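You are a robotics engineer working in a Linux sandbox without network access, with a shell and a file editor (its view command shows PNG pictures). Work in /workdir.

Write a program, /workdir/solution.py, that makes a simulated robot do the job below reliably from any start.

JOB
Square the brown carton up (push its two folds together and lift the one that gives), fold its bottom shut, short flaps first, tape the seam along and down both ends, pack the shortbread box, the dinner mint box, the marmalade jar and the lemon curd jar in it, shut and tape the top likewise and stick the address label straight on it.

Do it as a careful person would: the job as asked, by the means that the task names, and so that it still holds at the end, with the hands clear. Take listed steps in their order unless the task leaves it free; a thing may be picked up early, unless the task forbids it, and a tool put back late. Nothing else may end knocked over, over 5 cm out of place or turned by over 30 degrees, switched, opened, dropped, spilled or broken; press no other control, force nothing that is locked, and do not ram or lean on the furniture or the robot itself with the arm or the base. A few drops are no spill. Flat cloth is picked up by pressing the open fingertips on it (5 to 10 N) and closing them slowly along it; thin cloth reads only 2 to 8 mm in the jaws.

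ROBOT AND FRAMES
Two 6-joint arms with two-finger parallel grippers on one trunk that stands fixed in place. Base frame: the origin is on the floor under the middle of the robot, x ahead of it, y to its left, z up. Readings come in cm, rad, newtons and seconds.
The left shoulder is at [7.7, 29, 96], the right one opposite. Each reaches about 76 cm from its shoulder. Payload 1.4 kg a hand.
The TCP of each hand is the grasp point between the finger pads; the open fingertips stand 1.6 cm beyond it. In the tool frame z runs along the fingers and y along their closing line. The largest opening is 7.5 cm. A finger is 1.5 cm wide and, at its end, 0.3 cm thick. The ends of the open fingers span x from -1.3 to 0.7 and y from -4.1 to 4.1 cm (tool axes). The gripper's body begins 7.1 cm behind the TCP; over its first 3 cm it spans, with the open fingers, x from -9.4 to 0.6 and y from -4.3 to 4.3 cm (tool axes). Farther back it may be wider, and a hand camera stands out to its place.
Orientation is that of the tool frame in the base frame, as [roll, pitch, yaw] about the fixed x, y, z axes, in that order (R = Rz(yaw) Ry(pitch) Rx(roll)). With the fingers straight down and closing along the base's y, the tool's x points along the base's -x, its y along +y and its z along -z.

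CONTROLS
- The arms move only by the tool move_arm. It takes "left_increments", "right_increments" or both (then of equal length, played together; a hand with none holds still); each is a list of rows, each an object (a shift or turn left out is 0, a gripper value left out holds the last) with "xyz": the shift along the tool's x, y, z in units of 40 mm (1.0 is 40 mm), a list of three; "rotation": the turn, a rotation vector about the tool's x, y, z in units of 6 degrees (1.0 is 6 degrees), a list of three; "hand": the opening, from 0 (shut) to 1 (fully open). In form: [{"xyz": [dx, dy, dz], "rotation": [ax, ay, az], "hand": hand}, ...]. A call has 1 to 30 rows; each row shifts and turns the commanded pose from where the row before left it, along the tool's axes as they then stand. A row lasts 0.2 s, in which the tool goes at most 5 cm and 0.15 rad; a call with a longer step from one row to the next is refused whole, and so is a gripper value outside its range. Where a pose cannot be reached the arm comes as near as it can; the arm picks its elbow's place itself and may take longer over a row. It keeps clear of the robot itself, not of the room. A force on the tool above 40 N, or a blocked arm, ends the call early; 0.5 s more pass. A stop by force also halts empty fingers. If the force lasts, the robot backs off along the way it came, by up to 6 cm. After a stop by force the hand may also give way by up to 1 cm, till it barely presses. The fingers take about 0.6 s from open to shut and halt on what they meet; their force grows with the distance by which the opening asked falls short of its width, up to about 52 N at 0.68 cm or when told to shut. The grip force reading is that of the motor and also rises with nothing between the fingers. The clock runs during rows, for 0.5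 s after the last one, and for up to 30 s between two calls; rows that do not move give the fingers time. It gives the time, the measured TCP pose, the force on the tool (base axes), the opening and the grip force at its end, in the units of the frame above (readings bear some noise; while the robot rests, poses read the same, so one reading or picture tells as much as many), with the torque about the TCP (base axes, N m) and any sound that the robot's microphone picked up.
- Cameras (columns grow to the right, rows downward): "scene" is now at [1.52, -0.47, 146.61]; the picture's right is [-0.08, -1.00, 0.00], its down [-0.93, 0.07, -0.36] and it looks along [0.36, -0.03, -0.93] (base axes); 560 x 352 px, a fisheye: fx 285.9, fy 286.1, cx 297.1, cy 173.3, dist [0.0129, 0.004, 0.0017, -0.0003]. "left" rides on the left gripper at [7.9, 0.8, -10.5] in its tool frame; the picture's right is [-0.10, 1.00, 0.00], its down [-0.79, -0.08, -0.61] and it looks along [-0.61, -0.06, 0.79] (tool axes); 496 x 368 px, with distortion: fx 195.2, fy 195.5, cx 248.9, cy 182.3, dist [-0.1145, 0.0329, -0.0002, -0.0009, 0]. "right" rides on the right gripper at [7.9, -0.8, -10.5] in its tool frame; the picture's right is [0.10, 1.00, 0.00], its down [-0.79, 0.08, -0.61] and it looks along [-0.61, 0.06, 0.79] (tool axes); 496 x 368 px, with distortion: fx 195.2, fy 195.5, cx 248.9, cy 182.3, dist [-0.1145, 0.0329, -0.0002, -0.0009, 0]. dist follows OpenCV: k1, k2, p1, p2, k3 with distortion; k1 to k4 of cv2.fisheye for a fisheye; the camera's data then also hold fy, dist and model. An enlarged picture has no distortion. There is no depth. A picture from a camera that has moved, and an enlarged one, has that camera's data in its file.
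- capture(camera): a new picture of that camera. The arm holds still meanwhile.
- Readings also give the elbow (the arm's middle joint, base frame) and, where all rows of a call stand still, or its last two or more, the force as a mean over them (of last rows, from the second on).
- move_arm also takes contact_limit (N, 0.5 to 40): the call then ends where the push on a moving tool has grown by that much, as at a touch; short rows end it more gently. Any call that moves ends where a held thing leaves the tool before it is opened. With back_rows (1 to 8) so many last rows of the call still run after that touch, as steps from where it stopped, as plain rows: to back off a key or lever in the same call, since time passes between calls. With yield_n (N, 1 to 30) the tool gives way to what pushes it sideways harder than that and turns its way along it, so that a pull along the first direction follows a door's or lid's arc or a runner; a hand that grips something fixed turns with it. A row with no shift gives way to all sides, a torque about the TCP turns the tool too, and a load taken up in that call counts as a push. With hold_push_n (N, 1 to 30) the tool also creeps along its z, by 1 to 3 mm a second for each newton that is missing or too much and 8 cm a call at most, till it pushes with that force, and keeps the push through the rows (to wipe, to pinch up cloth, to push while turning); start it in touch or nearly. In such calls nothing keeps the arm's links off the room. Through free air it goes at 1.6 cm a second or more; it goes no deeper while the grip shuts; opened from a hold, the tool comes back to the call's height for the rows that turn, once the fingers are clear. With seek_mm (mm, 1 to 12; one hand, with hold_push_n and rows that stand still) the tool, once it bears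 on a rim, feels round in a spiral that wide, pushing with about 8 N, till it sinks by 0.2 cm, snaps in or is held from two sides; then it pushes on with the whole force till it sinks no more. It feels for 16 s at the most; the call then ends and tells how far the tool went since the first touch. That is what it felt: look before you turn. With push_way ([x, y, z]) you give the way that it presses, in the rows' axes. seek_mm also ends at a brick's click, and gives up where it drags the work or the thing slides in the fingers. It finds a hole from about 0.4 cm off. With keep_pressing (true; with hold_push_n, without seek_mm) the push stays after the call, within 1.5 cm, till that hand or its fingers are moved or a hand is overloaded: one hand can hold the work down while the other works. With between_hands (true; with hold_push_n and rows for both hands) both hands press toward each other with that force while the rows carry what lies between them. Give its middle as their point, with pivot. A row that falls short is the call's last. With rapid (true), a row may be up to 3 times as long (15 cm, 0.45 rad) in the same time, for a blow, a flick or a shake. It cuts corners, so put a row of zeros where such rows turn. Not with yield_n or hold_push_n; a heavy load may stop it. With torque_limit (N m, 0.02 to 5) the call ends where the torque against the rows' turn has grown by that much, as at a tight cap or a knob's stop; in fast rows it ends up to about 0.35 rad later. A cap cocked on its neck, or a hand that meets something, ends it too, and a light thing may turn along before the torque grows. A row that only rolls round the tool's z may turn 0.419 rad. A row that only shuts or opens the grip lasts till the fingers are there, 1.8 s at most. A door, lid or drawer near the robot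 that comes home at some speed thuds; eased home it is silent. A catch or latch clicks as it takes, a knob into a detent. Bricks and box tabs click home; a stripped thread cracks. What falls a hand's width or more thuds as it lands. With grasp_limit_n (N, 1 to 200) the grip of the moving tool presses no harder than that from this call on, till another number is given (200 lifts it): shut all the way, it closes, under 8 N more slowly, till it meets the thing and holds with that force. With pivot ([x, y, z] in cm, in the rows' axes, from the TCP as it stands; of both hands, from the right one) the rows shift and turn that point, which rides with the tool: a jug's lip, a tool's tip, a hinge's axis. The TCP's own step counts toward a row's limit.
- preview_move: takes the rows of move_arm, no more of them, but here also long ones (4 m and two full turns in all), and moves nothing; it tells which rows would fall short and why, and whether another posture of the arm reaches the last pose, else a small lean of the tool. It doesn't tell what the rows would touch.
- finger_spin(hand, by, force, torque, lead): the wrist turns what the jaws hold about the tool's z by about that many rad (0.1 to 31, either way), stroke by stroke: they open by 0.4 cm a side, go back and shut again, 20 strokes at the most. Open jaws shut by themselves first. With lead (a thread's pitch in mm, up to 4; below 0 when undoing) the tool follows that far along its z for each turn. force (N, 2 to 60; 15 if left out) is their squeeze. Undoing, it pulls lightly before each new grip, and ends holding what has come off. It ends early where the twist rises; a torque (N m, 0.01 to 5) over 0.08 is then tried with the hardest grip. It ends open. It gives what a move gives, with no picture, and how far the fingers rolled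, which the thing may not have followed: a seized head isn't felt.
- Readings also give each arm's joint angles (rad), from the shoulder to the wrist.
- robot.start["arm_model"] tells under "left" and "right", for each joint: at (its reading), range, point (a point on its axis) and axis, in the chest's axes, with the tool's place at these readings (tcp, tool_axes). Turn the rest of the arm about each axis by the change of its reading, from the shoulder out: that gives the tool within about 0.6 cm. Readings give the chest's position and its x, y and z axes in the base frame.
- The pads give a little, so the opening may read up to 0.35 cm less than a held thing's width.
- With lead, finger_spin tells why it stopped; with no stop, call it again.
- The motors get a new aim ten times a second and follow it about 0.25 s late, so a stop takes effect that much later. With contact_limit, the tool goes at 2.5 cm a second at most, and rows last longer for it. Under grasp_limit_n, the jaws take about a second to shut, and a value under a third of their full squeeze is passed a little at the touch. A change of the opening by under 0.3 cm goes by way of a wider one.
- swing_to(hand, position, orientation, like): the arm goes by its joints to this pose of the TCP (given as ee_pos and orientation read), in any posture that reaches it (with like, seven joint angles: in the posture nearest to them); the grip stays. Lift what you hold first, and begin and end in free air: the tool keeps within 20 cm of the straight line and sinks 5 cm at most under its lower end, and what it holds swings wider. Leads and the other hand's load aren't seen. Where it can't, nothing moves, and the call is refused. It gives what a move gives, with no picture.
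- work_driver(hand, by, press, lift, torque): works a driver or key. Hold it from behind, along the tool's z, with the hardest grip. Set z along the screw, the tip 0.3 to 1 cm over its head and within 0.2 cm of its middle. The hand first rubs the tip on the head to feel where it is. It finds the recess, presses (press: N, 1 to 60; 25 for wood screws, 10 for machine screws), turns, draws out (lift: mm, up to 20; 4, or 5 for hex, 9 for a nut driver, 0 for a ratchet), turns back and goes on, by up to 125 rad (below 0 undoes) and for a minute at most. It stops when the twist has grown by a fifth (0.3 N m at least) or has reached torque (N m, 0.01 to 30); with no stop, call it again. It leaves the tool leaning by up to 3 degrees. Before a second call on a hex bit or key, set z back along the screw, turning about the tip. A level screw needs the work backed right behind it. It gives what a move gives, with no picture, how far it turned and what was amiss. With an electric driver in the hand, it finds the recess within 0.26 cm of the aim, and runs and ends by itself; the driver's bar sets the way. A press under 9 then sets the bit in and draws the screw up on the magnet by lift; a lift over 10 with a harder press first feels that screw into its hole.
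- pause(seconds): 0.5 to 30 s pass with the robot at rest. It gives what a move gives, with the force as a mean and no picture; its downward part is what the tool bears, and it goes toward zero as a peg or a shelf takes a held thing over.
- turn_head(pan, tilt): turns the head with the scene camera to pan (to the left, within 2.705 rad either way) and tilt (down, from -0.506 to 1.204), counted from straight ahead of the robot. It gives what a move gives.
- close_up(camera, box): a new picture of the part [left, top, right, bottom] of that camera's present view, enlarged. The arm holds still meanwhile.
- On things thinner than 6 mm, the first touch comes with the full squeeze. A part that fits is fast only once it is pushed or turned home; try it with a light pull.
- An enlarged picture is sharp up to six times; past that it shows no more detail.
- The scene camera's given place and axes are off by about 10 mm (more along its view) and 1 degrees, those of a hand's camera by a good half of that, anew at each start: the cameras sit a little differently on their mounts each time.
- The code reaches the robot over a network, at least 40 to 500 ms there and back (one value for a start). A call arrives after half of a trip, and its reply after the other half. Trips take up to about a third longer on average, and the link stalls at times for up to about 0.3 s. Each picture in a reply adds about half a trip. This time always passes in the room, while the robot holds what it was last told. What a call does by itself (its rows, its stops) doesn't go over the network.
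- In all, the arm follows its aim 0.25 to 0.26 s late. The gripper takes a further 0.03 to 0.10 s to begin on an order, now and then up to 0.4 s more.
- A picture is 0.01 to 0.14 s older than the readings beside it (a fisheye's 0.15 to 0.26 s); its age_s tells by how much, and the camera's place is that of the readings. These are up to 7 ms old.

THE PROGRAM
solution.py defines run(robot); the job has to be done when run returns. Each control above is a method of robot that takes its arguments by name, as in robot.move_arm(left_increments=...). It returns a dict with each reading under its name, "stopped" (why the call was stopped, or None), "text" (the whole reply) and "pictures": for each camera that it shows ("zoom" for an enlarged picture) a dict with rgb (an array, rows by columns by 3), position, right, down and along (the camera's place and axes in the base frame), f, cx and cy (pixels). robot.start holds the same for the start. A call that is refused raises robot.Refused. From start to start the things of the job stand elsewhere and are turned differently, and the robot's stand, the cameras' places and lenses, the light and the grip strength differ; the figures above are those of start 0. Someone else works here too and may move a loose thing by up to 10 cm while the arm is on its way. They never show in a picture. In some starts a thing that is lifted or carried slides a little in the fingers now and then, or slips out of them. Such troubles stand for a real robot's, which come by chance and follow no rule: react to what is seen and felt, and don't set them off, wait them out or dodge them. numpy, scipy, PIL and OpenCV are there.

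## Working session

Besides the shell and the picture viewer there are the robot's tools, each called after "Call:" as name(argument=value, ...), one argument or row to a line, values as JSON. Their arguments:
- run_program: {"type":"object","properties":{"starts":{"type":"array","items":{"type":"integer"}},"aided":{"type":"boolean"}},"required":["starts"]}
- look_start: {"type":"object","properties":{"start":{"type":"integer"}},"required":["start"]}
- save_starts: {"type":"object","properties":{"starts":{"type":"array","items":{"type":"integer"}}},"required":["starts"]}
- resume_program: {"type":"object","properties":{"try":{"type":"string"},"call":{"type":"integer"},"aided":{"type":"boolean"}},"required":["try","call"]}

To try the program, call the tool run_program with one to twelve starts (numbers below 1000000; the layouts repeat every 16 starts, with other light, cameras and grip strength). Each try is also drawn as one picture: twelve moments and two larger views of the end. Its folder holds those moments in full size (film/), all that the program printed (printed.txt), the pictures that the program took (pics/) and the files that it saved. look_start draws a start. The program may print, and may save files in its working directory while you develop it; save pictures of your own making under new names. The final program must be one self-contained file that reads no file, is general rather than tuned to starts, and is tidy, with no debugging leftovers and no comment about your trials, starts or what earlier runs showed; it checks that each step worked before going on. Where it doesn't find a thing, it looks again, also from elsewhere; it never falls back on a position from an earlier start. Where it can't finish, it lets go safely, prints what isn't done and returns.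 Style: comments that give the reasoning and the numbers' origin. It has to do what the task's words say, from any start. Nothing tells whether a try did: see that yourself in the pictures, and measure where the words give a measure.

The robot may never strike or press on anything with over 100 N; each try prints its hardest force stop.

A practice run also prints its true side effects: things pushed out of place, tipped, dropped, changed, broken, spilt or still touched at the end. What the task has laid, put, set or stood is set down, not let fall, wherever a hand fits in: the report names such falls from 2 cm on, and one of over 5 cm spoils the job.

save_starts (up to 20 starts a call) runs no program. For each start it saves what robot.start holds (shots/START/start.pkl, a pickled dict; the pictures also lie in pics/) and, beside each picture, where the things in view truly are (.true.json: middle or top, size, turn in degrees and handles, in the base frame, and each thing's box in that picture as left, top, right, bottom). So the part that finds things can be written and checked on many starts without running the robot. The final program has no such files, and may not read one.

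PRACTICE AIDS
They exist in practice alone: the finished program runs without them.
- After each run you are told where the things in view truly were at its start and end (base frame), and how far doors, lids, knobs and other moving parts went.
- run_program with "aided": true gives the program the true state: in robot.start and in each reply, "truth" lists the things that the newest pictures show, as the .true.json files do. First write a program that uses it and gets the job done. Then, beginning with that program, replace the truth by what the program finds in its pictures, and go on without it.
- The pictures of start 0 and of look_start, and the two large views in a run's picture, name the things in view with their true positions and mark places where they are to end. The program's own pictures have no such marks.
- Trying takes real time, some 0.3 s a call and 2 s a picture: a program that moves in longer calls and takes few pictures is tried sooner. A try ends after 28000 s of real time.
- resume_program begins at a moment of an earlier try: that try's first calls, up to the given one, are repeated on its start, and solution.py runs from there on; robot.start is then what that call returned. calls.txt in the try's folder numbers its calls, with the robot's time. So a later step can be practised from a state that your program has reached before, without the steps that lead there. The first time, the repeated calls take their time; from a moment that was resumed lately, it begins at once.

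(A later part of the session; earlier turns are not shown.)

```bash
cd /workdir; cat s3/g_1flaps.py s3/g_2tape.py
```

```text
    # ------------------------------------------------------------ the flaps

    def fold_short(self, over):
        """Both hands fold the end flaps in together, so that the light carton stays put. A crease
        gives back about 45 degrees, so they are bent on past shut, to the angle `over`."""
        b, c = self.b, self.c

        def pose(hand, a, off=0.45, force=0.0):
            hinge, along, normal = c.flap(hand, a)
            R = camera_out(-c.out(hand), np.interp(a, (0, 90, 150), (55, 42, 25)))
            q = fit_pose(hand, hinge + along * 6.1 + normal * off, TIP, R, weight=np.array([normal, c.w, 8 * along]))[0]
            return pressing(hand, q, -normal * force)

        self.approach({h: pose(h, c.flaps[h], 3) for h in SIDE}, 5)
        b.move({h: [pose(h, c.flaps[h])] + [pose(h, a, force=np.interp(k, (0, 5), (2, 4.5)))
                                            for k, a in enumerate(np.linspace(c.flaps[h], over, 7)[1:])]
                for h in SIDE}, speed=9, rest=8)
        note('short', over, state(b))
        b.move({h: [pose(h, over - 30), pose(h, over - 55, 1.5), pose(h, over - 75, 4)] for h in SIDE}, speed=12)
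        self.place_carton(c.but(left=over - 45, right=over - 45))
        c = self.see_carton(self.c.but(left=0), self.c.but(right=0))
        expect(min(c.flaps['left'], c.flaps['right']) > 45, 'a short flap did not stay folded')

    def edge_pose(self, k, a, up=0.0, down=0.0, inward=0.0):
        """A hand's finger laid level across the top edge of a long flap at angle a. Bearing down on
        the edge and drawing it over keeps the carton from sliding, as a push from the side would not."""
        c, hand = self.c, 'left' if k == 'far' else 'right'
        hinge, along, _ = c.flap(k, a)
        way = -c.u * SIDE[hand] * cos(40) - c.out(k) * sin(40)
        q = fit_pose(hand, hinge + along * FLAP + c.u * SIDE[hand] * 7 + Z * up, FINGER_EDGE, camera_in(way, 40),
                     weight=np.array([6 * cross(way, Z), 2 * way, Z]))[0]
        return pressing(hand, q, -Z * down - c.out(k) * inward, FINGER_EDGE)

    def fold_long(self, k, hold_short):
        """Fold a long flap flat; it springs back to about 45 degrees. It would jam against the edges
        of the short flaps, so the right hand's finger, laid level, holds those down at first."""
        b, c = self.b, self.c
        hand, a0 = 'left' if k == 'far' else 'right', c.flaps[k]
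        goals = {hand: self.edge_pose(k, a0, 4)}
        if hold_short:
            # Turned 18 degrees off the seam, the wrist stays out of the far flap's way.
            bar = fit_pose('right', c.at(0, -2.1, 0), FINGER_BAR, camera_in(rot(Z, -18) @ c.u, 40),
                           weight=np.array([8 * c.w, 3 * c.u, 3 * Z]))[0]
            goals['right'] = offset('right', bar, Z * 6)
        self.approach(goals, 0)
        if hold_short:
            b.move({'right': [offset('right', bar, Z * 3), pressing('right', bar, -Z * 4, FINGER_BAR)]}, speed=8)
            note('bar', state(b), b.point('right', FINGER_BAR) - c.at(0, -3, 0))
        b.move({hand: [self.edge_pose(k, a0, down=2), self.edge_pose(k, a0, down=8)]
                + [self.edge_pose(k, a, 0, 9, 2) for a in (12, 25, 40) if a > a0]}, speed=8)
        note(k, 40, state(b), b.point(hand, FINGER_EDGE) - c.at())
        if hold_short:
            b.move({'right': line('right', bar, Z * 3 - c.u * 3) + [offset('right', bar, Z * 8 - c.u * 15)]}, speed=18)
        b.move({hand: [self.edge_pose(k, a, 0, 7) for a in (55, 70, 82, 90)]}, speed=8, rest=4)
        note(k, 90, state(b), b.point(hand, FINGER_EDGE) - c.at())
        b.move({hand: [self.edge_pose(k, 70, 0.5), self.edge_pose(k, 50, 1.5), self.edge_pose(k, 40, 5)]}, speed=12)
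        self.place_carton(c.but(left=88, right=88, **{k: 45}))
        self.rest()
        expect(self.see_carton(self.c.but(**{k: 0})).flaps[k] > 25, f'the {k} flap did not stay folded')

    def fold_flaps(self, over):
        self.see_carton()
        self.attempt(self.fold_short, over)
        self.attempt(self.to_work)
        self.attempt(self.fold_long, 'far', True)
        self.attempt(self.fold_long, 'near', False)

    # ------------------------------------------------------------ the tape gun

    def gun_grip(self, roller, R, backward):
        """The right hand's posture on the handle of the lying gun, and its shortfall. Taping needs the
        hand the other way round (backward) than the wrist can take it where it lies at first."""
        turn = rot(Y, -12) @ rot(Z, 180) if backward else I3
        return fit_pose('right', roller + R @ GUN_GRIP, ZERO, R @ turn @ DOWN, weight=20 * I3)

    def gun_pose(self, roller, R, push=ZERO, weight=GUN_WEIGHT):
        """The command that puts the held gun's roller at a point, bearing the gun and pushing."""
        _, at, axes = self.holds['right']
        q = fit_pose('right', roller, at, R @ axes.T, spare=0.08)[0]
        return pressing('right', q, push + Z * weight, at, cross(R @ GUN_MASS_AT, Z * weight) / 100)

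    def take_gun(self, backward):
        b = self.b
        self.see('gun')
        for _ in range(3):
            # It may be moved while the arm is on its way.
            roller, R = self.poses['gun']
            q = self.gun_grip(roller, R, backward)[0]
            b.travel({'right': offset('right', q, Z * 8)}, 6)
            support, now, axes = self.eye.confirm('gun', roller, R)
            note('  gun hover', support, now - roller)
            if support > 0.55 and norm(now + axes @ GUN_GRIP - roller - R @ GUN_GRIP) < 1.2:
                break
            self.rest()
            self.see('gun')
            if norm(self.poses['gun'][0] - roller) < 0.6:
                b.travel({'right': offset('right', q, Z * 8)}, 6)
                break
        b.move({'right': line('right', b.told['right'], -Z * 8)}, speed=9)
        b.grip('right', 0, grasp_limit_n=200)
        note('gun gap', b.gap('right'))
        if not 1.5 < b.gap('right') < 3.8 and not DRY:
            b.grip('right', 6)
            raise Failed('the tape gun is not in the hand')
        self.hold('right', 'gun', roller, R)
        b.move({'right': [self.gun_pose(roller, R), self.gun_pose(roller + Z * 5, R)]}, speed=10)

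    def lay_gun(self, roller, R):
        b = self.b
        b.travel({'right': self.gun_pose(roller + Z * 5, R)})
        self.see_held_gun()
        for _ in range(3):
            # Under this load the arm comes to rest up to 2 cm off, which is made up for.
            b.move({'right': [self.gun_pose(roller + Z * 5, R)]}, speed=8)
            aim = roller + np.clip(roller - self.held('right')[0], -2, 2) * (1, 1, 0)
            # A stop here means that the table has taken it over.
            with suppress(Stopped):
                b.move({'right': [self.gun_pose(aim + Z * z, R) for z in (4, 1.5, 0)]
                        + [self.gun_pose(aim - Z * 0.3, R, weight=0)]}, speed=5)
            note('  laid', aim - roller, self.held('right')[0] - roller)
            if self.held('right')[0][2] < roller[2] + 2.2:
                break
            # The roller has landed on something: try again further back.
            roller = roller - R[:, 0] * 2.5
        self.poses['gun'] = roller, R
        self.release('right', 6)
        b.shift({'right': Z * 9})
        self.rest(['right'])

    def see_held_gun(self):
        found = self.eye.held_gun(*self.held('right'))
        told_gun(self, found)
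        if found[0] > 0.6:
            self.hold('right', 'gun', *found[1:])

    def gun_stand(self):
        """A free place, well right of the carton, where the gun lies turned so that the hand can take it either way."""
        home, R0 = self.poses['gun']
        gauge, best = self.room.gauge(ignore=['gun', 'table']), (-99, None)
        for turn in range(20, 81, 6):
            R = rot(Z, turn) @ R0
            for dx in range(-16, 9, 3):
                for dy in range(-8, 13, 2):
                    roller = home + R0 @ GUN_MIDDLE + V(dx, dy, 0) - R @ GUN_MIDDLE
                    body = carried(GUN, roller, R)
                    if min(body[:, 0].min() - self.eye.front, body[:, 1].min() - self.eye.side) < 1:
                        continue
                    score = min(gauge(body).min(), 5) - 0.02 * turn - 0.1 * (roller + R @ GUN_MASS_AT)[1]
                    if score < best[0]:
                        continue
                    grip = R @ rot(Y, -12) @ rot(Z, 180) @ DOWN
                    q, slack = solve('right', roller + R @ GUN_GRIP, grip)
                    score += 40 * min(slack.min() - 0.2, 0) + min(gauge(spheres('right', q, 6)).min() - 3, 0) * 2
                    if score > best[0]:
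                        best = (score, (roller, R))
        note('stand', best[0], best[1][0], azimuth(best[1][1][:, 0]))
        return best[1]

    def turn_gun(self):
        self.take_gun(False)
        self.gun_home = self.gun_home or self.poses['gun']
        self.gun_place = self.gun_stand()
        self.lay_gun(*self.gun_place)

    def put_gun_back(self):
        self.take_gun(False)
        self.lay_gun(*self.gun_home)
        self.see('gun')
        (roller, R), (home, R0) = self.poses['gun'], self.gun_home
        expect(norm(roller - home + (R - R0) @ GUN_MIDDLE) < 3 and R[:, 0] @ R0[:, 0] > cos(18), 'the tape gun is not back in its place')

    # ------------------------------------------------------------ taping

    def shut_flaps(self):
        """The left hand lays a finger level across both long flaps' edges and takes them down."""
        b, c = self.b, self.c
        way = rot(Z, 108) @ c.u

        def pose(z, force=0.0):
            q = fit_pose('left', c.at(7, 0.5, z), FINGER_EDGE + V(-0.8, 0, -0.8), camera_in(way, 40),
                         weight=np.array([8 * cross(way, Z), 2 * way, Z]))[0]
            return pressing('left', q, -Z * force, FINGER_EDGE)

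        top = 0.8 + FLAP * cos(min(c.flaps['far'], c.flaps['near'], 45))
        b.travel({'left': pose(top + 4)}, 0)
        b.move({'left': [pose(top), pose(3.6, 4), pose(2.2, 6), pose(0.9, 8), pose(0.8, 15)]}, speed=6)
        self.place_carton(c.but(**SHUT))
        note('shut', b.point('left') - c.at(7), b.pose('left')[1].T @ Z * 10, azimuth(b.pose('left')[1][:, 2]) - azimuth(c.u), state(b))

    def taping_pose(self, u, z, lean, push=ZERO):
        return self.gun_pose(self.c.at(u, 0, z), gun_axes(self.c, lean), push)

    def roll(self, *keys, speed=6, look=False):
        self.b.move({'right': [self.taping_pose(*key) for key in keys]}, speed=speed)
        self.sounds += str(self.b.last.get('heard'))
        told_roll(self, keys[-1], look)
        if look:
            self.see_held_gun()

    def bear(self, way, at):
        """The roller has met the carton: along that direction it is at a known point."""
        roller, R = self.held('right')
        self.hold('right', 'gun', roller + way * np.clip((at - roller) @ way, -1.5, 1.5), R)

    def hold_far_side(self):
        """Move the left hand off the seam onto the far flap, 2.5 cm clear of the gun's way. Bearing on
        the middle of the far wall, it keeps the carton from turning under the roller's push."""
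        b, c = self.b, self.c
        q = fit_pose('left', c.at(4.5, 6.5, 0.9), TIP, camera_in(rot(Z, 116) @ c.u, 66))[0]
        b.shift({'left': Z * 3.5})
        b.travel({'left': offset('left', q, Z * 3)}, 3)
        # An arm that stays 12 cm behind its command counts as blocked.
        force = min(15, 0.103 / norm(jacobian('left', q)[:3] @ deflection('left', q, Z)))
        b.move({'left': [pressing('left', q, -Z * 4), pressing('left', q, -Z * force)]}, speed=8)

    def tape_right_end(self):
        """Up the right end and along the first third of the seam. Returns whether the tape stuck to the end."""
        u = self.c.u
        self.sounds = ''
        self.roll((-17, -1, 110), (-16.5, -5, 110), look=True)
        self.roll((-15, -5, 110), look=True)
        # At the roller the arm gives 1 to 1.5 cm for each newton, so the push is only raised once
        # it is in touch, and is let off before each edge.
        self.roll((-ON_END, -5, 110, u * 2))
        self.bear(u, self.c.at(-ON_END))
        self.roll((-ON_END, -5, 110, u * 5.5), (-ON_END, -3, 108, u * 5.5 + Z), (-ON_END, -1.2, 103, u * 5.5 + Z))
        stuck = 'rip' in self.sounds
        self.roll((-ON_END - 0.2, -0.8, 103), (-ON_END, ON_TOP + 0.3, 90), (-10.6, ON_TOP + 0.6, 78), look=True)
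        self.roll((-10.4, ON_TOP, 78, -Z * 2))
        self.bear(Z, self.c.at(z=ON_TOP))
        self.roll((-10.4, ON_TOP, 78, -Z * 6.5), (-8, ON_TOP, 78, u - Z * 8), (-3, ON_TOP, 80, u - Z * 8), look=True)
        return stuck

    def tape_left_end(self):
        """The rest of the seam, down the left end, and off. Returns whether the strip stayed whole up to that end."""
        b, u = self.b, self.c.u
        # Down the end the handle is kept low, so that the blade stays off the card, but it has to
        # pass over the left elbow.
        for low in range(43, 58, 3):
            over = [(11, ON_TOP + 0.3, 64), (ON_END, ON_TOP + 0.3, low + 10), (ON_END + 0.4, -0.9, low)]
            down = [(ON_END, -1, low, -u * 5.5), (ON_END, -4.2, low, -u * 5.5 - Z)]
            if b.allowed('right', [self.taping_pose(k[0] + 0.5, *k[1:]) for k in over + down]):
                break
        self.roll((3, ON_TOP, 78, u - Z * 8))
        self.roll((8, ON_TOP, 72, u - Z * 7), (10.8, ON_TOP, 66, -Z * 6))
        self.roll(*over, look=True)
        for further in (0.7, 1.5):
            # A roller that is still up on the edge would be pushed back along the top.
            if self.held('right')[0][2] > self.c.at(z=0.4)[2]:
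                self.roll((ON_END + further, 1, low), (ON_END + further, -0.9, low), look=True)
        self.roll((ON_END, -1, low, -u * 2))
        self.bear(u, self.c.at(ON_END))
        whole = 'snap' not in self.sounds
        self.roll(*down)
        for lean in range(low + 7, 90, 7):
            self.roll((ON_END, -4.2, lean, -u * 5))
            if 'snap' in str(b.last.get('heard')):
                break
        else:
            expect(False, 'the tape was not cut')
        self.roll((ON_END + 1.5, -4, lean), (ON_END + 3, -2, 70), (ON_END + 3, 7, 85), speed=12)
        return whole

    def tape(self):
        """Roll one strip up the right end, along the seam and down the left end. The tape sticks
        where the roller presses with over 3 N, and the blade cuts it where it meets the card."""
        b = self.b
        self.to_work(3)
        self.rest()
        self.take_gun(True)
        b.travel({'right': self.taping_pose(-19, 2, 110)})
        self.see_held_gun()
        self.shut_flaps()
        self.see_carton(still=True)
        stuck = self.tape_right_end()
        self.hold_far_side()
        whole = self.tape_left_end()
        b.travel({'right': self.taping_pose(-19, 8, 100)})
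        b.shift({'left': Z * 5})
        self.rest(['left'])
        self.lay_gun(*self.gun_place)
        seam, end = self.eye.tape(self.see_carton(self.c.but(far=45, near=45)))
        note('tape', seam, end, stuck, whole)
        expect(min(self.c.flaps.values()) > 80, 'the flaps did not stay shut')
        expect(seam > 0.7 and whole, 'one strip does not cover the seam')
        expect(stuck and end > 0.5, 'the tape does not go down both ends')
```

```bash
cd /workdir; cat s3/g_3pack.py; cat tmp/pn.py; cat tools/hdr.py tools/dryall.sh
```

```text
    # ------------------------------------------------------------ the goods

    def pinches(self, name, packing, margin=0):
        """Ways to pinch a thing where it stands, the best first, as (score, hand, posture). For
        packing the hand has to stand as it will in the carton: tilted by 6 on a box, by 40 on a jar."""
        mid, axes, size = self.room.blocks[name]
        jar, found = abs(size[0] - size[1]) < 0.1, []
        gauge = self.room.gauge(['box'] if self.c.angle < 10 else [], [name])
        for hand in [self.packer] if packing else SIDE:
            if jar:
                outward = azimuth(mid - V(6, 30 * SIDE[hand], 0))
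                ways = [(heading(outward + a), tilt, 0, 0, abs(a) / 300 + abs(tilt - 40) / 200)
                        for a in range(-120, 121, 15) for tilt in ((40,) if packing else (0, 20, 40, 50, 58))]
            elif packing:
                ways = [(s * axes[:, 0], 6, lean, size[0] / 2 - 2.4, abs(lean) / 30)
                        for s in (1, -1) for lean in (0, 6, -6)]
            else:
                ways = [(rot(Z, skew) @ axes[:, 0] * s, tilt, lean, along, (abs(lean) + abs(skew) + 2 * abs(along)) / 30)
                        for s in (1, -1) for tilt in (0, 15, 30, 42, 49) for along in (0, -1.5, -3, 2)
                        for lean, skew in [(0, 0)] + [k * V(*a) for k in (1, -1) for a in ((7, 0), (10, 10), (10, 18), (12, 27))]]
            for way, tilt, lean, along, cost in ways:
                R = rot(way, lean) @ camera_out(way, tilt)
                tip = V(*mid[:2], TABLE + (3.6 if jar else 1.2 + abs(lean) / 30)) + way * along
                p = tip - R @ TIP + jar * way * TIP[2] * sin(tilt)
                q, slack = solve(hand, p, R)
                above, slack_above = solve(hand, p + Z * 7, R)
                spare = min(slack.min(), slack_above.min())
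                if spare > 0.035 + 0.07 * margin:
                    clear = min(gauge(spheres(hand, k, 7.5)).min() for k in (q, above))
                    if clear > 0.4 + 0.35 * margin:
                        found.append((min(clear, 0.9) + 3 * min(spare, 0.25) - cost - 0.3 * (hand == 'right'), hand, q))
        return sorted(found, key=lambda f: -f[0])

    def pick(self, name, choose):
        """Pinch a thing as choose() says, by hand and posture, and lift it. Returns the hand."""
        b, size = self.b, GOODS[name]
        self.see(name)
        for _ in range(4):
            hand, q = choose()
            mid, axes = self.poses[name]
            self.rest([OTHER[hand]])
            b.travel({hand: offset(hand, q, Z * 7)}, 7.5)
            # It may have been moved while the arm was on its way.
            support, seen, turned = self.eye.below(name, mid, axes, hand)
            note('  below', support, seen - mid, azimuth(turned[:, 0]) - azimuth(axes[:, 0]))
            if support > 0.55 and norm((seen - mid)[:2]) < 1.7 and turned[:, 0] @ axes[:, 0] > cos(10):
                break
            self.rest()
            self.see(name)
            if norm(self.poses[name][0] - mid) < 0.6 and self.poses[name][1][:, 0] @ axes[:, 0] > cos(5):
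                b.travel({hand: offset(hand, q, Z * 7)}, 7.5)
                seen = seen if support > 0.55 else mid
                break
        else:
            raise Failed(f'the {name} does not stay put')
        # Part of what the hand's camera sees as an offset is the hand's unknown lean.
        aside = 0.6 * (seen - mid) * (1, 1, 0)
        q = offset(hand, q, aside)
        b.move({hand: [offset(hand, q, Z * z) for z in (5, 2.5, 0)]}, speed=9)
        b.grip(hand, 0, grasp_limit_n=25)
        note('pinch', name, hand, b.gap(hand), b.point(hand) - mid)
        if not size[1] - 0.8 < b.gap(hand) < size[1] + 1.6 and not DRY:
            b.grip(hand, 7.5)
            b.shift({hand: Z * 7})
            raise Failed(f'the {name} is not in the hand')
        self.hold(hand, name, mid + aside, axes)
        b.move({hand: [pressing(hand, offset(hand, q, Z * z), Z * GOODS_WEIGHT, ZERO) for z in (0, 3.5, 7)]}, speed=12)
        return hand

    def set_down(self, hand, q, height, opening):
        """Lower what the hand holds from `height` to the posture q, let go and rise again. If it
        is held up on the way down it is raised again instead, and the answer is False."""
        b, name = self.b, self.holds[hand][0]
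        way = [offset(hand, q, Z * z) for z in np.linspace(height, 0, int(height / 3) + 2)]
        b.travel({hand: pressing(hand, way[0], Z * GOODS_WEIGHT, ZERO)})
        b.move({hand: [pressing(hand, k, Z * GOODS_WEIGHT, ZERO) for k in way[1:-1]]}, speed=12)
        b.move({hand: [offset(hand, q, -Z * 0.3)]}, speed=5)
        short = b.pose(hand)[0][2] - tool_pose(hand, q)[0][2]
        note('set', short, b.gap(hand), state(b)[:50])
        lost = b.gap(hand) < 1 and not DRY
        if short > 2.2 or lost:
            b.move({hand: way[::-1]}, speed=12)
            expect(not lost, f'the {name} has left the hand')
            return False
        self.poses[name] = self.held(hand)
        self.release(hand, min(7.5, b.gap(hand) + opening))
        b.move({hand: way[-2::-1]}, speed=14)
        return True

    def stand(self, hand, mid, axes):
        name, at, held = self.holds[hand]
        expect(self.set_down(hand, reach(hand, mid, axes @ held.T, at), 7, 3), f'the {name} could not be set down')
        self.place(name, mid, axes)

    def plan_move(self, name, free):
        """The best way to stand a thing elsewhere, clear of the blocks in `free` too: a score, whether
        it can be taken for packing there, its middle and axes there, and the hand and posture to pinch it."""
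        places, kinds, options = self.free_places(name, free), set(), [(-99, False)]
        for score, hand, q in self.pinches(name, False):
            kind = (hand, *np.round(tool_pose(hand, q)[1][:, 2] * 1.6))
            if kind not in kinds and len(kinds) < 9:
                kinds.add(kind)
                rating, *place = self.best_place(name, hand, q, places)
                options += [(rating + 2 * score, *place, hand, q)] if place else []
        return max(options, key=first)

    def bring(self, name, free):
        plan = []

        def choose():
            plan[:] = self.plan_move(name, free)
            if not plan[2:]:
                # Any other place will do as a way station, from which the other hand can go on.
                plan[:] = self.plan_move(name, {'here': self.room.blocks[name]})
            expect(plan[2:], f'the {name} cannot be stood anywhere better')
            note('place', name, plan[4], plan[0], self.room.blocks[name][0], plan[2])
            return plan[4:]

        self.stand(self.pick(name, choose), *plan[2:4])
        self.rest()

    def fetch(self, name):
        """Bring a thing to where it can be taken for packing, after any other that takes up that place."""
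        blocks = self.room.blocks
        if not self.plan_move(name, {})[1]:
            for other in [n for n in GOODS if n != name and n in blocks]:
                block = blocks.pop(other)
                plan = self.plan_move(name, {})
                blocks[other] = block
                if plan[1]:
                    self.bring(other, {'wanted': (*plan[2:4], GOODS[name] + 5)})
                    break
        self.bring(name, {})

    def free_places(self, name, free):
        """Free places on the table for a thing, the best first, as (score, middle, turn)."""
        mid, axes, size = self.room.blocks[name]
        others = Room()
        others.blocks = {**self.room.blocks, **free}
        gauge, eye, options = others.gauge(ignore=['table', name]), self.eye, []
        for x in np.arange(max(eye.front + 4, 24), 62, 3):
            for y in np.arange(eye.side + 98, -20, -2.5):
                for turn in (0, 30, -30, 60, -60, 90, -90):
                    there, T = V(x, y, mid[2]), rot(Z, turn)
                    body = outline(there, T @ axes, size)
                    clear = min(gauge(body).min(), body[:, 0].min() - eye.front, eye.side + 102 - body[:, 1].max())
                    if clear > 2.2:
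                        options.append((min(clear, 5) - 0.06 * norm(there[:2] - V(38, 25)) - abs(turn) / 150, there, T))
        return sorted(options, key=lambda o: -o[0])

    def best_place(self, name, hand, q, places):
        """For a thing pinched at posture q: the first four parts of such a plan, at the best of the places."""
        mid, axes, size = was = self.room.blocks[name]
        p, R = tool_pose(hand, q)
        gauge, best = self.room.gauge(ignore=[name]), (-99,)
        for score, there, T in places:
            if score < best[0]:
                break
            q, slack = solve(hand, there + T @ (p - mid), T @ R)
            if slack.min() > 0.12 and gauge(spheres(hand, q, 7.5)).min() > 0.2:
                self.room.blocks[name] = block = (there, T @ axes, size)
                cost = 0 if self.pinches(name, True, 1) else 3 if self.pinches(name, True) else 6
                best = max(best, (score - cost, cost < 6, *block[:2]), key=first)
        self.room.blocks[name] = was
        return best

    def slot(self, name, hand):
        """Where a thing's middle goes in the carton, and the hand's axes there. With its camera the hand
        is 20 cm long, so it only fits in lengthwise; it leans so that the fingers' roots clear the side wall."""
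        c, (u, w), size = self.c, SLOTS[name], GOODS[name]
        R = rot(c.u, math.copysign(8, -w)) @ camera_out(-SIDE[hand] * c.u, 40 if 'jar' in name else 6)
        return c.at(u * SIDE[hand], w, CARD + 0.3 + size[2] / 2 - HEIGHT), R

    def pack(self, name):
        b = self.b

        def choose():
            for _ in range(3):
                ways = self.pinches(name, True)
                if ways:
                    return ways[0][1:]
                self.fetch(name)
                self.see(name)
            raise Failed(f'the {name} cannot be taken')

        self.see_carton()
        hand = self.pick(name, choose)
        slot, R = self.slot(name, hand)
        # The hand has about 1 cm of room to either side. If it jams, it was that much off.
        for inward in (0, 0.8, -0.6, 1.4):
            q = reach(hand, slot - self.c.w * np.sign(SLOTS[name][1]) * inward, R, self.holds[hand][1])
            note('pack', name, hand, inward)
            if self.set_down(hand, q, 20.5, 1.2):
                break
        else:
            raise Failed(f'the {name} does not go into its place')
        self.room.drop(name)
        told_packed(self, name, hand)
        self.rest([hand])

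    def choose_packer(self):
        """The left hand packs if it reaches into the carton well enough, else the right one."""
        def spare(hand):
            poses = [(*self.slot(name, hand), 0 if 'jar' in name else 3) for name in SLOTS]
            return min(solve(hand, p - SIDE[hand] * self.c.u * along, R)[1].min() for p, R, along in poses)
        self.packer = 'left' if spare('left') > min(0.0, spare('right')) else 'right'
        note('packer', self.packer, spare('left'), spare('right'))

    def make_room(self):
        """Stand aside the goods that are behind the carton or too near its left fold."""
        c = self.c
        fold = c.mid + c.u * LENGTH / 2 - c.across * WIDTH / 2
        zone = Room()
        zone.blocks = {'fold': (V(*(fold + c.u * 2.5)[:2], TABLE), c.axes, V(8, 20, 18)),
                       'behind': (V(50, fold[1] - 50, TABLE), I3, V(100, 100, 20))}
        for name in sorted(GOODS, key=lambda n: self.room.blocks[n][0][0]):
            for _ in range(3):
                if zone.gauge()(outline(*self.room.blocks[name])).min() < 0:
                    self.bring(name, zone.blocks)
exec(open('/workdir/tools/hdr.py').read())
j=restore(R0(),'077_start30',0); name='dinner mint box'
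j.place('lemon curd jar',V(37.1,24.7,77),I3)
j.place(name,V(65.5,-5,75.5),rot(Z,-105))
print(len(j.pinches(name,False)))
mid,axes,size=j.room.blocks[name]; gauge=j.room.gauge(['box'],[name]); out=[]
for hand in SIDE:
  for s in (1,-1):
    for tilt in (0,15,30,36,42,49,56):
      for along in (0,-1.5,-3,2):
        for lean in range(-24,25,6):
          for skew in (0,10,-10,18,-18,27,-27,34,-34):
           for kind in (camera_out,camera_in):
            way=rot(Z,skew)@axes[:,0]*s
            R=rot(way,lean)@kind(way,tilt); tip=V(*mid[:2],TABLE+1.2+abs(lean)/30)+way*along; p=tip-R@TIP
            q,sl=solve(hand,p,R); a,sa=solve(hand,p+Z*7,R); spare=min(sl.min(),sa.min())
            if spare>0.03:
                clear=min(gauge(spheres(hand,k,7.5)).min() for k in (q,a))
                out.append((round(min(clear,10*spare),2),hand,s,tilt,along,lean,skew,kind.__name__,round(spare,2),round(clear,1),whois(j.b,hand,q,7.5,ignore=[name],touch=['box'])[0]))
out.sort(key=lambda o:-o[0]); print(len(out))
for o in out[:12]: print(o)
import os,sys,pickle,json,glob,importlib.util,numpy as np
os.environ["DRY"]="1"; os.chdir('/workdir/tmp')
sp=importlib.util.spec_from_file_location('sol','/workdir/solution.py'); S=importlib.util.module_from_spec(sp); sys.modules['sol']=S; sp.loader.exec_module(S)
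globals().update({k:v for k,v in S.__dict__.items() if not k.startswith('__')})
class R0: start=pickle.load(open('/workdir/shots/0/start.pkl','rb')); Refused=Exception; st=None
def truth(n): return {t['name']:t for t in json.load(open(f'/workdir/shots/{n}/pics/000_scene.true.json'))['things']}
#!/bin/bash
# dryall.sh layouts... : compact dry-run summary
cd /workdir
one(){ n=$1; mkdir -p tmp/d$n; r=$(DRYDIR=/workdir/tmp/d$n timeout 400 python3 tools/dry3.py $n 2>&1 | tail -1); 
(echo "#$n $r"; grep -a "${G:-carry\|far side\|stand \|^work\|packer\|^pack\|place}" tmp/d$n/log.txt | sed 's/np.float64//g;s/  */ /g;s/\[ /[/g;s/\. / /g;s/\.\]/]/g' | cut -c1-${W:-150}) > tmp/d$n/sum.txt; }
export -f one; printf "%s\n" "$@" | xargs -P2 -I{} bash -c 'one {}'; for n in "$@"; do cat tmp/d$n/sum.txt; done
```

```bash
cd /workdir; cat s3/e_1see.py s3/e_2eye.py
```

```text
# ---------------------------------------------------------------- seeing
# Everything is found in one way: a model of the thing is laid over the picture and moved till
# its outline lies on the edges of its colour.

# Colours go by a = ln(red / green), b = ln(green / blue) and brightness v, with the robot's own
# dark grey as (0, 0, 1). The table has a, b = (-0.18, -0.16), card (0.22, 0.37), the tape roll
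# (0.5, 0.86), the gold lid (0.26, 0.7), the red things (0.85 or more, 0.1) and mints (-0.4, 0.3).
COLOURS = {
    'blue': lambda a, b, v: (a + b < -0.16) & (b < 0.02),
    'card': lambda a, b, v: (a + b > 0.33) & (b > 0.18) & (a < b + 0.15),
    'gold': lambda a, b, v: (b > 0.5) & (a > 0.08) & (a < 0.42),
    'roll': lambda a, b, v: (a + b > 0.76) & (b > 0.43),
    'red': lambda a, b, v: (a - b > 0.3) & (a > 0.35),
    'green': lambda a, b, v: (b - a > 0.17) & (a < -0.05) & (b > 0.03),
    'white': lambda a, b, v: (abs(a + b - 0.08) < 0.2) & (abs(a - b) < 0.2) & (v > 0.5 * np.quantile(v, 0.98)),
    'silver': lambda a, b, v: (abs(a + b - 0.08) < 0.2) & (abs(a - b) < 0.2) & (v > 1.3),
    'black': lambda a, b, v: (abs(a + b) < 0.17) & (v < 1.45),
    'dark': lambda a, b, v: (abs(a + b - 0.05) < 0.24) & (v < 2),
    'other': lambda a, b, v: (a + b > -0.16) | (b > 0.02),
}


class Shot:
    """A picture, with its camera's place put right by `fix` (a turn and a shift in the camera's axes)."""

    def __init__(self, pic, fix=(I3, ZERO)):
        self.pic, axes = pic, np.column_stack([pic['right'], pic['down'], pic['along']])
        self.at, self.axes = pic['position'] + axes @ fix[1], axes @ fix[0]
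        self.f = pic['f']
        self.rgb = cv2.GaussianBlur(np.float32(pic['rgb']), (0, 0), 0.8 if 'dist' in pic else 1.3)
        self.masks = {}

    def balance(self, grey):
        self.grey, log = grey, np.log((self.rgb + 2) / (grey + 2))
        self.abv = (log[..., 0] - log[..., 1], log[..., 1] - log[..., 2], self.rgb.mean(2) / grey.mean())
        return self

    def mask(self, colour):
        if colour not in self.masks:
            self.masks[colour] = cv2.GaussianBlur(np.float32(COLOURS[colour](*self.abv)), (0, 0), 0.7)
        return self.masks[colour]

    def flat(self, points):
        d = (points - self.at) @ self.axes
        return d[..., :2] / np.maximum(d[..., 2:], 0.5)

    def pixels(self, points):
        pic, xy = self.pic, self.flat(points)
        r = norm(xy, axis=-1, keepdims=True) + 1e-9
        if pic.get('model') == 'fisheye':
            t = np.arctan(r)
            xy = xy * t / r * np.polyval(np.r_[pic['dist'][::-1], 1], t * t)
        elif 'dist' in pic:
            xy = xy * np.polyval(np.r_[pic['dist'][1::-1], 1], np.minimum(r * r, 3))
        return xy * (self.f, pic.get('fy', self.f)) + (pic['cx'], pic['cy'])

    def inside(self, uv, margin=3):
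        return np.all((uv > margin) & (uv < V(*self.rgb.shape[1::-1]) - 1 - margin), axis=-1)

    def read(self, image, uv):
        uv = np.float32(uv if uv.ndim == 3 else uv[None])
        return cv2.remap(image, uv, None, cv2.INTER_LINEAR)

    def colours(self, points):
        uv = self.pixels(points.reshape(-1, 3))
        return self.read(self.rgb, uv[self.inside(uv)])[0]

    def bluest(self, points):
        """The table's colour: that of the bluest eighth of these points."""
        rgb = self.colours(points)
        blueness = (rgb[:, 2] + 10) / (rgb[:, 0] + 10)
        return np.median(rgb[blueness >= np.quantile(blueness, 7 / 8)], 0)

    def share(self, colour, points):
        """How much of these points has a colour."""
        return float(self.read(self.mask(colour), self.pixels(points)).mean())

    def silhouette(self, pieces):
        drawn = np.zeros(self.rgb.shape[:2], np.uint8)
        for p in pieces:
            cv2.fillConvexPoly(drawn, cv2.convexHull(np.int32(self.pixels(p).clip(-3e3, 3e3).round())), 1)
        return drawn

    def hidden(self, points, balls=None, blocks=()):
        """Which points lie behind spheres or blocks."""
        rays = points - self.at
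        far = norm(rays, axis=1, keepdims=True)
        rays, covered = rays / far, np.zeros(len(points), bool)
        if balls is not None:
            d = balls[:, :3] - self.at
            along = rays @ d.T
            covered |= np.any((along > 0) & (along < far + balls[:, 3])
                              & (np.sum(d * d, 1) - along ** 2 < balls[:, 3] ** 2), axis=1)
        for mid, axes, size in blocks:
            t = (np.array([-size, size])[:, None] / 2 + (mid - self.at) @ axes) / (rays @ axes + 1e-9)
            enter, leave = t.min(0).max(1), t.max(0).min(1)
            covered |= (enter < leave) & (enter > 0) & (enter < far[:, 0] - 0.5)
        return covered


class Outline:
    """Points along the outline of a model: a list of convex pieces, each (colour, corners)."""

    def __init__(self, shot, pieces, cover):
        self.shot, all_corners = shot, np.vstack([p for _, p in pieces])
        step, first, rows = max(4.0, np.ptp(shot.pixels(all_corners), axis=0).max().clip(0, 600) / 60), 0, []
        for k, (colour, p) in enumerate(pieces):
            hull = cv2.convexHull(np.float32(shot.flat(p)), returnPoints=False).ravel()
            ring = np.r_[hull, hull[0]]
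            run = np.r_[0, np.cumsum(norm(np.diff(shot.pixels(p[ring]), axis=0), axis=1).clip(1e-6, 900))]
            for s in np.interp(np.arange(step / 2, run[-1], step), run, np.arange(len(ring))):
                rows.append((first + ring[int(s)], first + ring[int(s) + 1], s % 1, k))
            first += len(p)
        i, j, self.t, piece = np.array(rows).reshape(-1, 4).T
        self.i, self.j, self.colour = i.astype(int), j.astype(int), np.array([c for c, _ in pieces])[piece.astype(int)]
        points = self.points(pieces)
        self.uv = shot.pixels(points)
        ahead = shot.pixels(points + 0.01 * (all_corners[self.j] - all_corners[self.i])) - self.uv
        self.normal = ahead[:, ::-1] * (1, -1) / (norm(ahead, axis=1, keepdims=True) + 1e-9)
        self.scale = ((points - shot.at) @ shot.axes[:, 2] if 'dist' not in shot.pic
                      else norm(points - shot.at, axis=1)) / shot.f  # cm per pixel
        # Where pieces of one colour overlap there is no edge to see.
        keep = shot.inside(self.uv) & ~cover(points)
        for colour in set(self.colour):
            mine = [p for c, p in pieces if c == colour]
            if len(mine) > 1:
                drawn = shot.silhouette(mine)
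                for out in (2.5, 6):
                    keep &= (self.colour != colour) | (shot.read(drawn, self.uv + self.normal * out)[0] == 0)
        for name in ('i', 'j', 't', 'colour', 'uv', 'normal', 'scale'):
            setattr(self, name, getattr(self, name)[keep])

    def points(self, pieces):
        p = np.vstack([p for _, p in pieces])
        return p[self.i] + (p[self.j] - p[self.i]) * self.t[:, None]

    def edges(self, reach):
        """How far out (cm) each point's colour ends, within `reach`; nan where it does not."""
        shot, n = self.shot, int(np.clip(reach / self.scale.mean(), 2, 60)) + 3
        steps = np.arange(-n, n + 1.0)
        uv = self.uv[:, None] + self.normal[:, None] * steps[:, None]
        rgb, mine = shot.read(shot.rgb, uv), np.zeros(uv.shape[:2])
        for colour in set(self.colour):
            mine[self.colour == colour] = shot.read(shot.mask(colour), uv)[self.colour == colour]
        slope = norm(rgb[:, 2:] - rgb[:, :-2], axis=2)[:, 2:-2]
        ends = mine[:, :-6] * (1 - mine[:, 6:]) * shot.inside(uv[:, 3:-3])
        k = np.argmax(ends * np.sqrt(slope) * (1 - 0.4 * abs(steps[3:-3]) / n), axis=1).clip(1, 2 * n - 7)
        row = np.arange(len(k))
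        before, peak, after = (slope[row, k + d] for d in (-1, 0, 1))
        fine = np.clip((after - before) / (2 * np.maximum(2 * peak - before - after, 1e-3)), -0.7, 0.7)
        return np.where(ends[row, k] > 0.4, (steps[3:-3][k] + fine) * self.scale, np.nan)


def fit(shot, model, spread, cover, reaches=(1.8, 1.0, 0.5, 0.4)):
    """The numbers v, each near zero within its spread, that lay model(v) best on the picture; the
    share of its visible outline that then lies on an edge; and that outline's length in cm."""
    v = np.zeros(len(spread))
    for reach in reaches + (None,):
        rim = Outline(shot, model(v), cover)
        if len(rim.t) < 8:
            return v, 0.0, 0.0
        off = rim.edges(reach or 0.5)
        found = ~np.isnan(off)
        length = np.sum(np.minimum(norm(np.diff(rim.uv, axis=0), axis=1), 10) * rim.scale[1:])
        if reach is None:
            return v, np.mean(np.abs(np.nan_to_num(off, nan=9)) < 0.3), length

        def misfit(v):
            return (np.sum((shot.pixels(rim.points(model(v))) - rim.uv) * rim.normal, 1) * rim.scale - off)[found]

        d, step = misfit(v), np.zeros(len(v))
        slopes = np.column_stack([(misfit(v + k * 0.01) - d) / 0.01 for k in np.diag(spread)])
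        # Stray edges count for less and less. The whole outline counts as 30 readings, good to 0.1 cm.
        for width in reach * V(1, 0.5, 0.35, 0.25, 0.25, 0.25):
            weighted = slopes.T * (3000 / len(off) / (1 + ((d + slopes @ step) / width) ** 2))
            step = -np.linalg.solve(weighted @ slopes + np.eye(len(v)), weighted @ d + v / spread)
        v = v + step * spread


def scan(shot, pieces, middle, far, turns, cover, step=1.0):
    """The shift (within `far`) and turn about `middle` that best lay a model's outline on the picture."""
    rim = Outline(shot, pieces, cover)
    if len(rim.t) < 8:
        return ZERO, 0.0
    some = slice(None, None, len(rim.t) // 90 + 1)
    points, colours = rim.points(pieces)[some] - middle, rim.colour[some]
    out = rim.normal[some] @ shot.axes[:, :2].T * step * 0.7
    grid = np.arange(-far, far + 0.01, step)
    shifts, best = np.array([(x, y, 0) for x in grid for y in grid if math.hypot(x, y) <= far + step / 2]), (-1,)
    for turn in turns:
        inner, outer = (shot.pixels((points + s * out) @ rot(Z, turn).T + middle + shifts[:, None]) for s in (-1, 1))
        score = sum((shot.read(shot.mask(c), inner) * (1 - shot.read(shot.mask(c), outer)))[:, colours == c].sum(1)
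                    for c in set(colours)) / len(points) - 0.002 * norm(shifts, axis=1) - 0.0003 * abs(turn)
        if score.max() > best[0]:
            best = (score.max(), shifts[score.argmax()], turn)
    return best[1:]


def ring(middle, radius, *heights):
    return np.array([middle + heading(a) * radius + Z * z for z in heights for a in range(0, 360, 10)])


def placed(pieces, origin, R):
    return [(colour, origin + p @ R.T) for colour, p in pieces]


DECK = (V(4.05, 0, 88.5), I3, V(23.2, 83, 0))  # the top of the robot's own trunk
TABLE_SIZE = V(69.5, 99.8, 3)
OPEN_FINGER = np.array([(x, 3.75 + y, z) for x, z, ys in ((0.5, 1.6, (0.2, 0.25)), (-1.2, 1.6, (0.2, 0.25)),
                                                          (0.5, -7, (0.5, 2.7)), (-8.1, -7, (0.5, 2.7))) for y in ys])
JAR = ('other', np.vstack([ring(ZERO, 2.58, -2.5, 1), ring(ZERO, 2.48, 2.7)]))
HUB = V(-10.55, 5.8, 0)
HANDLE = np.vstack([corners(V(-23, 3.25, 0), I3, V(12.4, 1.65, 2.5) + 0.6 * k) for k in I3])
# For each thing: the pieces of its model, the first of which is searched for; the height of its
# origin; and the turns to try.
LOOKS = {
    'gun': ([('red', ring(HUB, 3.88, 2.45)), ('roll', ring(HUB, 5.4, -2.4, 2.4)), ('red', HANDLE)], GUN_Z, range(-180, 180, 8)),
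    'label': ([('white', corners(ZERO, I3, V(*LABEL, 0)))], LABEL_Z, range(-56, 57, 8)),
    'shortbread box': ([('red', corners(ZERO, I3, GOODS['shortbread box']))], TABLE + 1.8, range(-90, 90, 10)),
    'dinner mint box': ([('green', corners(ZERO, I3, GOODS['dinner mint box']))], TABLE + 1.5, range(-90, 90, 10)),
    'marmalade jar': ([('gold', ring(ZERO, 2.48, 2.7, 2.2)), JAR], TABLE + 3, [0]),
    'lemon curd jar': ([JAR, ('silver', ring(ZERO, 2.48, 2.7))], TABLE + 3, [0]),
}
# From the side, the tape shows on its way from the roll to the roller.
TAPING_GUN = [('red', ring(HUB, 3.88, 2.7)), ('red', HANDLE),
              ('roll', np.vstack([ring(HUB, 5.4, -2.15, 2.6), ring(ZERO, 1.2, -2.15, 2.6)]))]


def first(pair):
    return pair[0]


class Eye:
    """Finds things. Each finding begins with how well it was seen, from 0 to 1. The head stays
    where `calibrate` turns it."""

    def __init__(self, arms):
        self.b, self.room = arms, arms.room
        self.fix, self.view = (I3, ZERO), None
        self.mounts = {hand: self.mount(hand) for hand in SIDE}

    def mount(self, hand):
        """How far a hand's camera sits from its given place, by the open fingers in its first picture."""
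        (p, R), shot = self.b.pose(hand), Shot(self.b.robot.start['pictures'][hand])
        on_fingers = np.array([(0, side * y, z) for side in (1, -1) for y in (4.4, 4.8, 5.2) for z in (-3, -4, -5)])
        shot.balance(np.median(shot.colours(p + on_fingers @ R.T), 0))
        fingers = [('dark', OPEN_FINGER), ('dark', OPEN_FINGER * (1, -1, 1))]
        v, support, _ = fit(shot, lambda v: placed(fingers, p - shot.axes @ v, R), V(0.3, 0.3, 0.7),
                            lambda points: (points - p) @ R[:, 2] < -4, (1.2, 1, 0.7, 0.5, 0.3, 0.2))
        return I3, v * (support > 0.5)

    def overview(self):
        shot = Shot(self.b.robot.capture(camera='scene')['pictures']['scene'], self.fix)
        keep(self, 'all', shot)
        deck = np.array([(x, y, DECK[0][2]) for x in (7, 9, 11, 13) for y in range(-18, 19, 3)])
        self.view = shot.balance(self.view.grey if self.view else np.median(shot.colours(deck), 0))
        return self.view

    def close_up(self, at, size):
        """An enlarged picture, `size` cm across, round a point."""
        view = self.view
        half = size / 2 / norm(at - view.at) * view.f
        mid = np.clip(view.pixels(at), half, V(*view.rgb.shape[1::-1]) - half)
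        box = [int(k) for k in np.r_[mid - half, mid + half]]
        shot = Shot(self.b.robot.close_up(camera='scene', box=box)['pictures']['zoom'], self.fix)
        keep(self, 'zoom', shot)
        return shot.balance(view.grey)

    def from_hand(self, hand):
        """A hand camera's picture, its colours set by the table in it."""
        shot = Shot(self.b.robot.capture(camera=hand)['pictures'][hand], self.mounts[hand])
        keep(self, 'hand', shot)
        return shot.balance(shot.bluest(self.table_points(TABLE, 2)) * self.view.grey / self.blue)

    def table_points(self, z, step):
        """A grid over the table, up to the leaflet."""
        x, y = np.meshgrid(self.front + np.arange(0, 50, step), self.side + np.arange(0, 100, step))
        return np.dstack([x, y, np.full(x.shape, z)])

    def cover(self, shot, *but):
        """A test for points that the robot hides, or any thing whose name does not begin as in `but`."""
        balls = np.vstack([spheres(h, self.b.joints(h), self.b.gap(h)) for h in SIDE]) + (0, 0, 0, 0.6)
        balls = balls[norm(balls[:, :3] - shot.at, axis=1) > balls[:, 3] + 3]
        blocks = [k for name, k in self.room.blocks.items() if not name.startswith(but + ('table', 'wall', 'deck'))]
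        deck = (DECK[0] - Z, I3, DECK[2] + V(1.4, 1.4, 1))
        return lambda p: shot.hidden(p, balls, blocks) | (p[:, 2] < 83) & shot.hidden(p, blocks=[deck])

    def calibrate(self):
        """Find the table, and put the head camera's place right by the outlines of table and trunk."""
        self.b.robot.turn_head(pan=-0.15, tilt=1.1)
        self.fix, self.view = (I3, ZERO), None
        shot = self.overview()
        cover, mid = self.cover(shot), V(57, -16, TABLE - 1.5)
        mid += scan(shot, [('blue', corners(mid, I3, TABLE_SIZE))], mid, 24, [0], cover, 2.0)[0]

        def model(v):
            pieces = [('black', corners(*DECK)), ('blue', corners(mid + V(v[6], v[7], 0), I3, TABLE_SIZE))]
            return [(colour, (p - shot.at - shot.axes @ v[:3]) @ rmat(shot.axes @ v[3:6]) + shot.at) for colour, p in pieces]

        v, support, _ = fit(shot, model, V(1, 1, 1.5, 0.017, 0.017, 0.017, 5, 5), cover, (4, 3, 2, 1.2, 0.8, 0.5, 0.4))
        note('calibrated', v[:3], np.degrees(v[3:6]), mid[:2] + v[6:], support)
        expect(support > 0.5, 'the table was not found')
        self.fix = (rmat(v[3:6]), v[:3])
        self.view = Shot(shot.pic, self.fix).balance(shot.grey)
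        self.front, self.side, _ = corner = mid + V(v[6], v[7], 0) - TABLE_SIZE / 2
        self.blue = self.view.bluest(self.table_points(TABLE, 2))
        self.furnish(corner)

    def furnish(self, corner):
        """The table stands in a corner, with a leaflet along its back and a counter on its left."""
        for name, at, size in (('table', (30, 50, -2), (60, 102, 10)), ('wall', (20, -7.5, 29), (110, 10, 100)),
                               ('wall counter', (38, 128.5, -4.5), (60, 50, 50)), ('wall left', (44, 120.5, 29), (36, 36, 60)),
                               ('wall back', (53.7, 58.5, 24), (8, 100, 60))):
            self.room.put(name, corner + at, I3, size)

    def spots(self, shot, colour, z, width, name):
        """The six likeliest places over the table for a patch of a colour at height z."""
        grid = self.table_points(z, 0.5)
        seen = shot.read(shot.mask(colour), shot.pixels(grid))
        seen[seen > 0] *= ~self.cover(shot, name)(grid[seen > 0])
        if name == 'label':
            seen *= grid[..., 1] < self.side + 55  # beyond the right hand's side, white is the leaflet
        score = cv2.GaussianBlur(seen, (0, 0), width / 2) - cv2.GaussianBlur(seen, (0, 0), width * 1.5)
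        for _ in range(6):
            spot = grid[np.unravel_index(score.argmax(), score.shape)]
            score[norm(grid - spot, axis=2) < width] = -1
            yield spot

    def settle(self, shot, name, origin, R, far, turns=None, rise=0.01):
        """Fit a thing that stands on the table within `far` of a guess. Returns its origin and axes too."""
        (pieces, _, all_turns), cover = LOOKS[name], self.cover(shot, name)
        mark = origin + R @ pieces[0][1].mean(0)
        shift, turn = scan(shot, placed(pieces, origin, R), mark, far,
                           turns if turns and len(all_turns) > 1 else all_turns, cover)
        origin, R = mark + shift + rot(Z, turn) @ (origin - mark), rot(Z, turn) @ R
        spread = V(3, 3, rise, 15 if len(all_turns) > 1 else 0.01)
        v, support, length = fit(shot, lambda v: placed(pieces, origin + v[:3], rot(Z, v[3]) @ R), spread, cover, (1.2, 0.7, 0.4))
        return support * min(1, length / 15), origin + v[:3], rot(Z, v[3]) @ R

    def find(self, name, shot):
        """Search a picture of the table for a thing."""
        pieces, z, _ = LOOKS[name]
        colour, patch = pieces[0]
        mark = patch.mean(0)
        return max((self.settle(shot, name, spot - mark, I3, 3)
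                    for spot in self.spots(shot, colour, z + mark[2], np.ptp(patch[:, 1]), name)), key=first)

    def confirm(self, name, origin, R):
        """Fit a thing in an enlarged picture of where it is thought to be."""
        middle = np.vstack([p for _, p in placed(LOOKS[name][0], origin, R)]).mean(0)
        return self.settle(self.close_up(middle, 42 if name == 'gun' else 30), name, origin, R, 2, [-8, 0, 8])

    def below(self, name, origin, R, hand):
        """The same from a hand that hovers over it."""
        return self.settle(self.from_hand(hand), name, origin, R, 2.5, [-10, 0, 10], 1.0)

    def loose(self, shot, pieces, origin, R, pivot, spread, *but):
        """Fit a thing that may be shifted any way from a guess, and turned about a point."""
        def pose(v):
            return pivot + v[:3] + rmat(v[3:]) @ (origin - pivot), rmat(v[3:]) @ R

        v, support, length = fit(shot, lambda v: placed(pieces, *pose(v)), np.repeat(spread, 3), self.cover(shot, *but),
                                 (3, 2.2, 1.5, 1, 0.7, 0.5, 0.4))
        return (support * min(1, length / (14 * len(pieces))), *pose(v))

    def held_gun(self, roller, R):
        """The fingers are within a centimetre and 5 degrees of where they read, which settles what
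        the picture leaves open."""
        shot = self.close_up(roller + R @ GUN_MIDDLE, 44)
        # Seen at a slant, the roll's face is as pale as card.
        carton = shot.silhouette(corners(mid, axes, size + 1) for k, (mid, axes, size) in self.room.blocks.items()
                                 if k.startswith('box'))
        shot.masks['roll'] = np.maximum(shot.mask('roll'), shot.mask('card') * (1 - carton))
        return self.loose(shot, LOOKS['gun'][0] if R[2, 2] > 0.7 else TAPING_GUN, roller, R, roller + R @ GUN_GRIP, (0.6, 0.06))

    def label(self, origin, R, hand=None):
        """The label near a guess, from a hand or from the head."""
        shot = self.from_hand(hand) if hand else self.close_up(origin, 32)
        return self.loose(shot, LOOKS['label'][0], origin, R, origin, (1.2, 0.15), 'label', 'box')

    def tape(self, c):
        """The share of the seam, and of the top of the left end, that has the tape's colour."""
        shot = self.close_up(c.at(), 44)
        return [shot.share('roll', np.array([c.at(u, w, z) for u, z in run for w in (-1, 1)]))
                for run in ([(u, 0.7) for u in range(-11, 12)], [(LENGTH / 2 + CARD, -z) for z in (0.5, 1, 1.5, 2)])]

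    def flat_carton(self):
        """It lies with its creases roughly along x, so a search from there finds it."""
        return self.carton([Carton(next(self.spots(self.overview(), 'card', TABLE + 1, 27, 'box')), Y, -X, 2.0)])

    def fit_carton(self, shot, c, far, turns):
        hides = self.cover(shot, 'box', *GOODS)

        def cover(p):
            # The floor, seen in front of the table, has the colour of card.
            rays = p - shot.at
            return hides(p) | (shot.at[0] + rays[:, 0] / rays[:, 2] * (TABLE - shot.at[2]) < self.front - 1)

        def varied(c, v):
            angle, mid = 90.0 if c.taped else max(2, c.angle + v[3]), c.mid + V(v[0], v[1], v[4])
            mid[2] = v[4] + (TABLE + CARD + WIDTH / 2 * sin(angle) if abs(c.n[2]) < 0.5 else c.rolled(0).mid[2] - 0.3)
            return c.turned(rot(Z, v[2]), mid).but(angle=angle, **{k: c.flaps[k] + d for k, d in zip(PANELS, v[5:])})

        def pieces(c):
            return [('card', corners(*block)) for block in c.blocks().values()]

        # A flap that was never folded stands within 3 degrees of its wall.
        c = varied(c.but(**{k: 0.0 for k, a in c.flaps.items() if abs(a) < 12}), np.zeros(9))
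        shift, turn = scan(shot, pieces(c), c.mid, far, turns, cover, 1.0 if far < 5 else 1.5)
        c = c.turned(rot(Z, turn), c.mid + shift)
        spread = np.r_[3, 3, 10, 15 if c.angle > 10 else 1, 0.15, [{0: 3, 90: 0.5}.get(c.flaps[k], 8) for k in PANELS]]
        v, support, length = fit(shot, lambda v: pieces(varied(c, v)), spread, cover, (2.5, 1.8, 1.2, 0.8, 0.5, 0.4))
        return support * min(1, length / 50), varied(c, v)

    def carton(self, guesses):
        """The best fitting of some guesses at the carton, each moved by up to 14 cm. The first is the likeliest."""
        def best(shot, guesses, far, turns):
            found = [self.fit_carton(shot, c, far, turns) for c in guesses]
            return max([(found[0][0] + 0.04, found[0][1])] + found[1:], key=first)

        found = best(self.close_up(guesses[0].mid, 58), guesses, 4, range(-12, 13, 6))
        if found[0] < 0.72:
            guess = best(self.overview(), guesses, 14, range(-42, 43, 7))[1]
            found = max(found, best(self.close_up(guess.mid, 58), [guess], 2, [0]), key=first)
        return found
```

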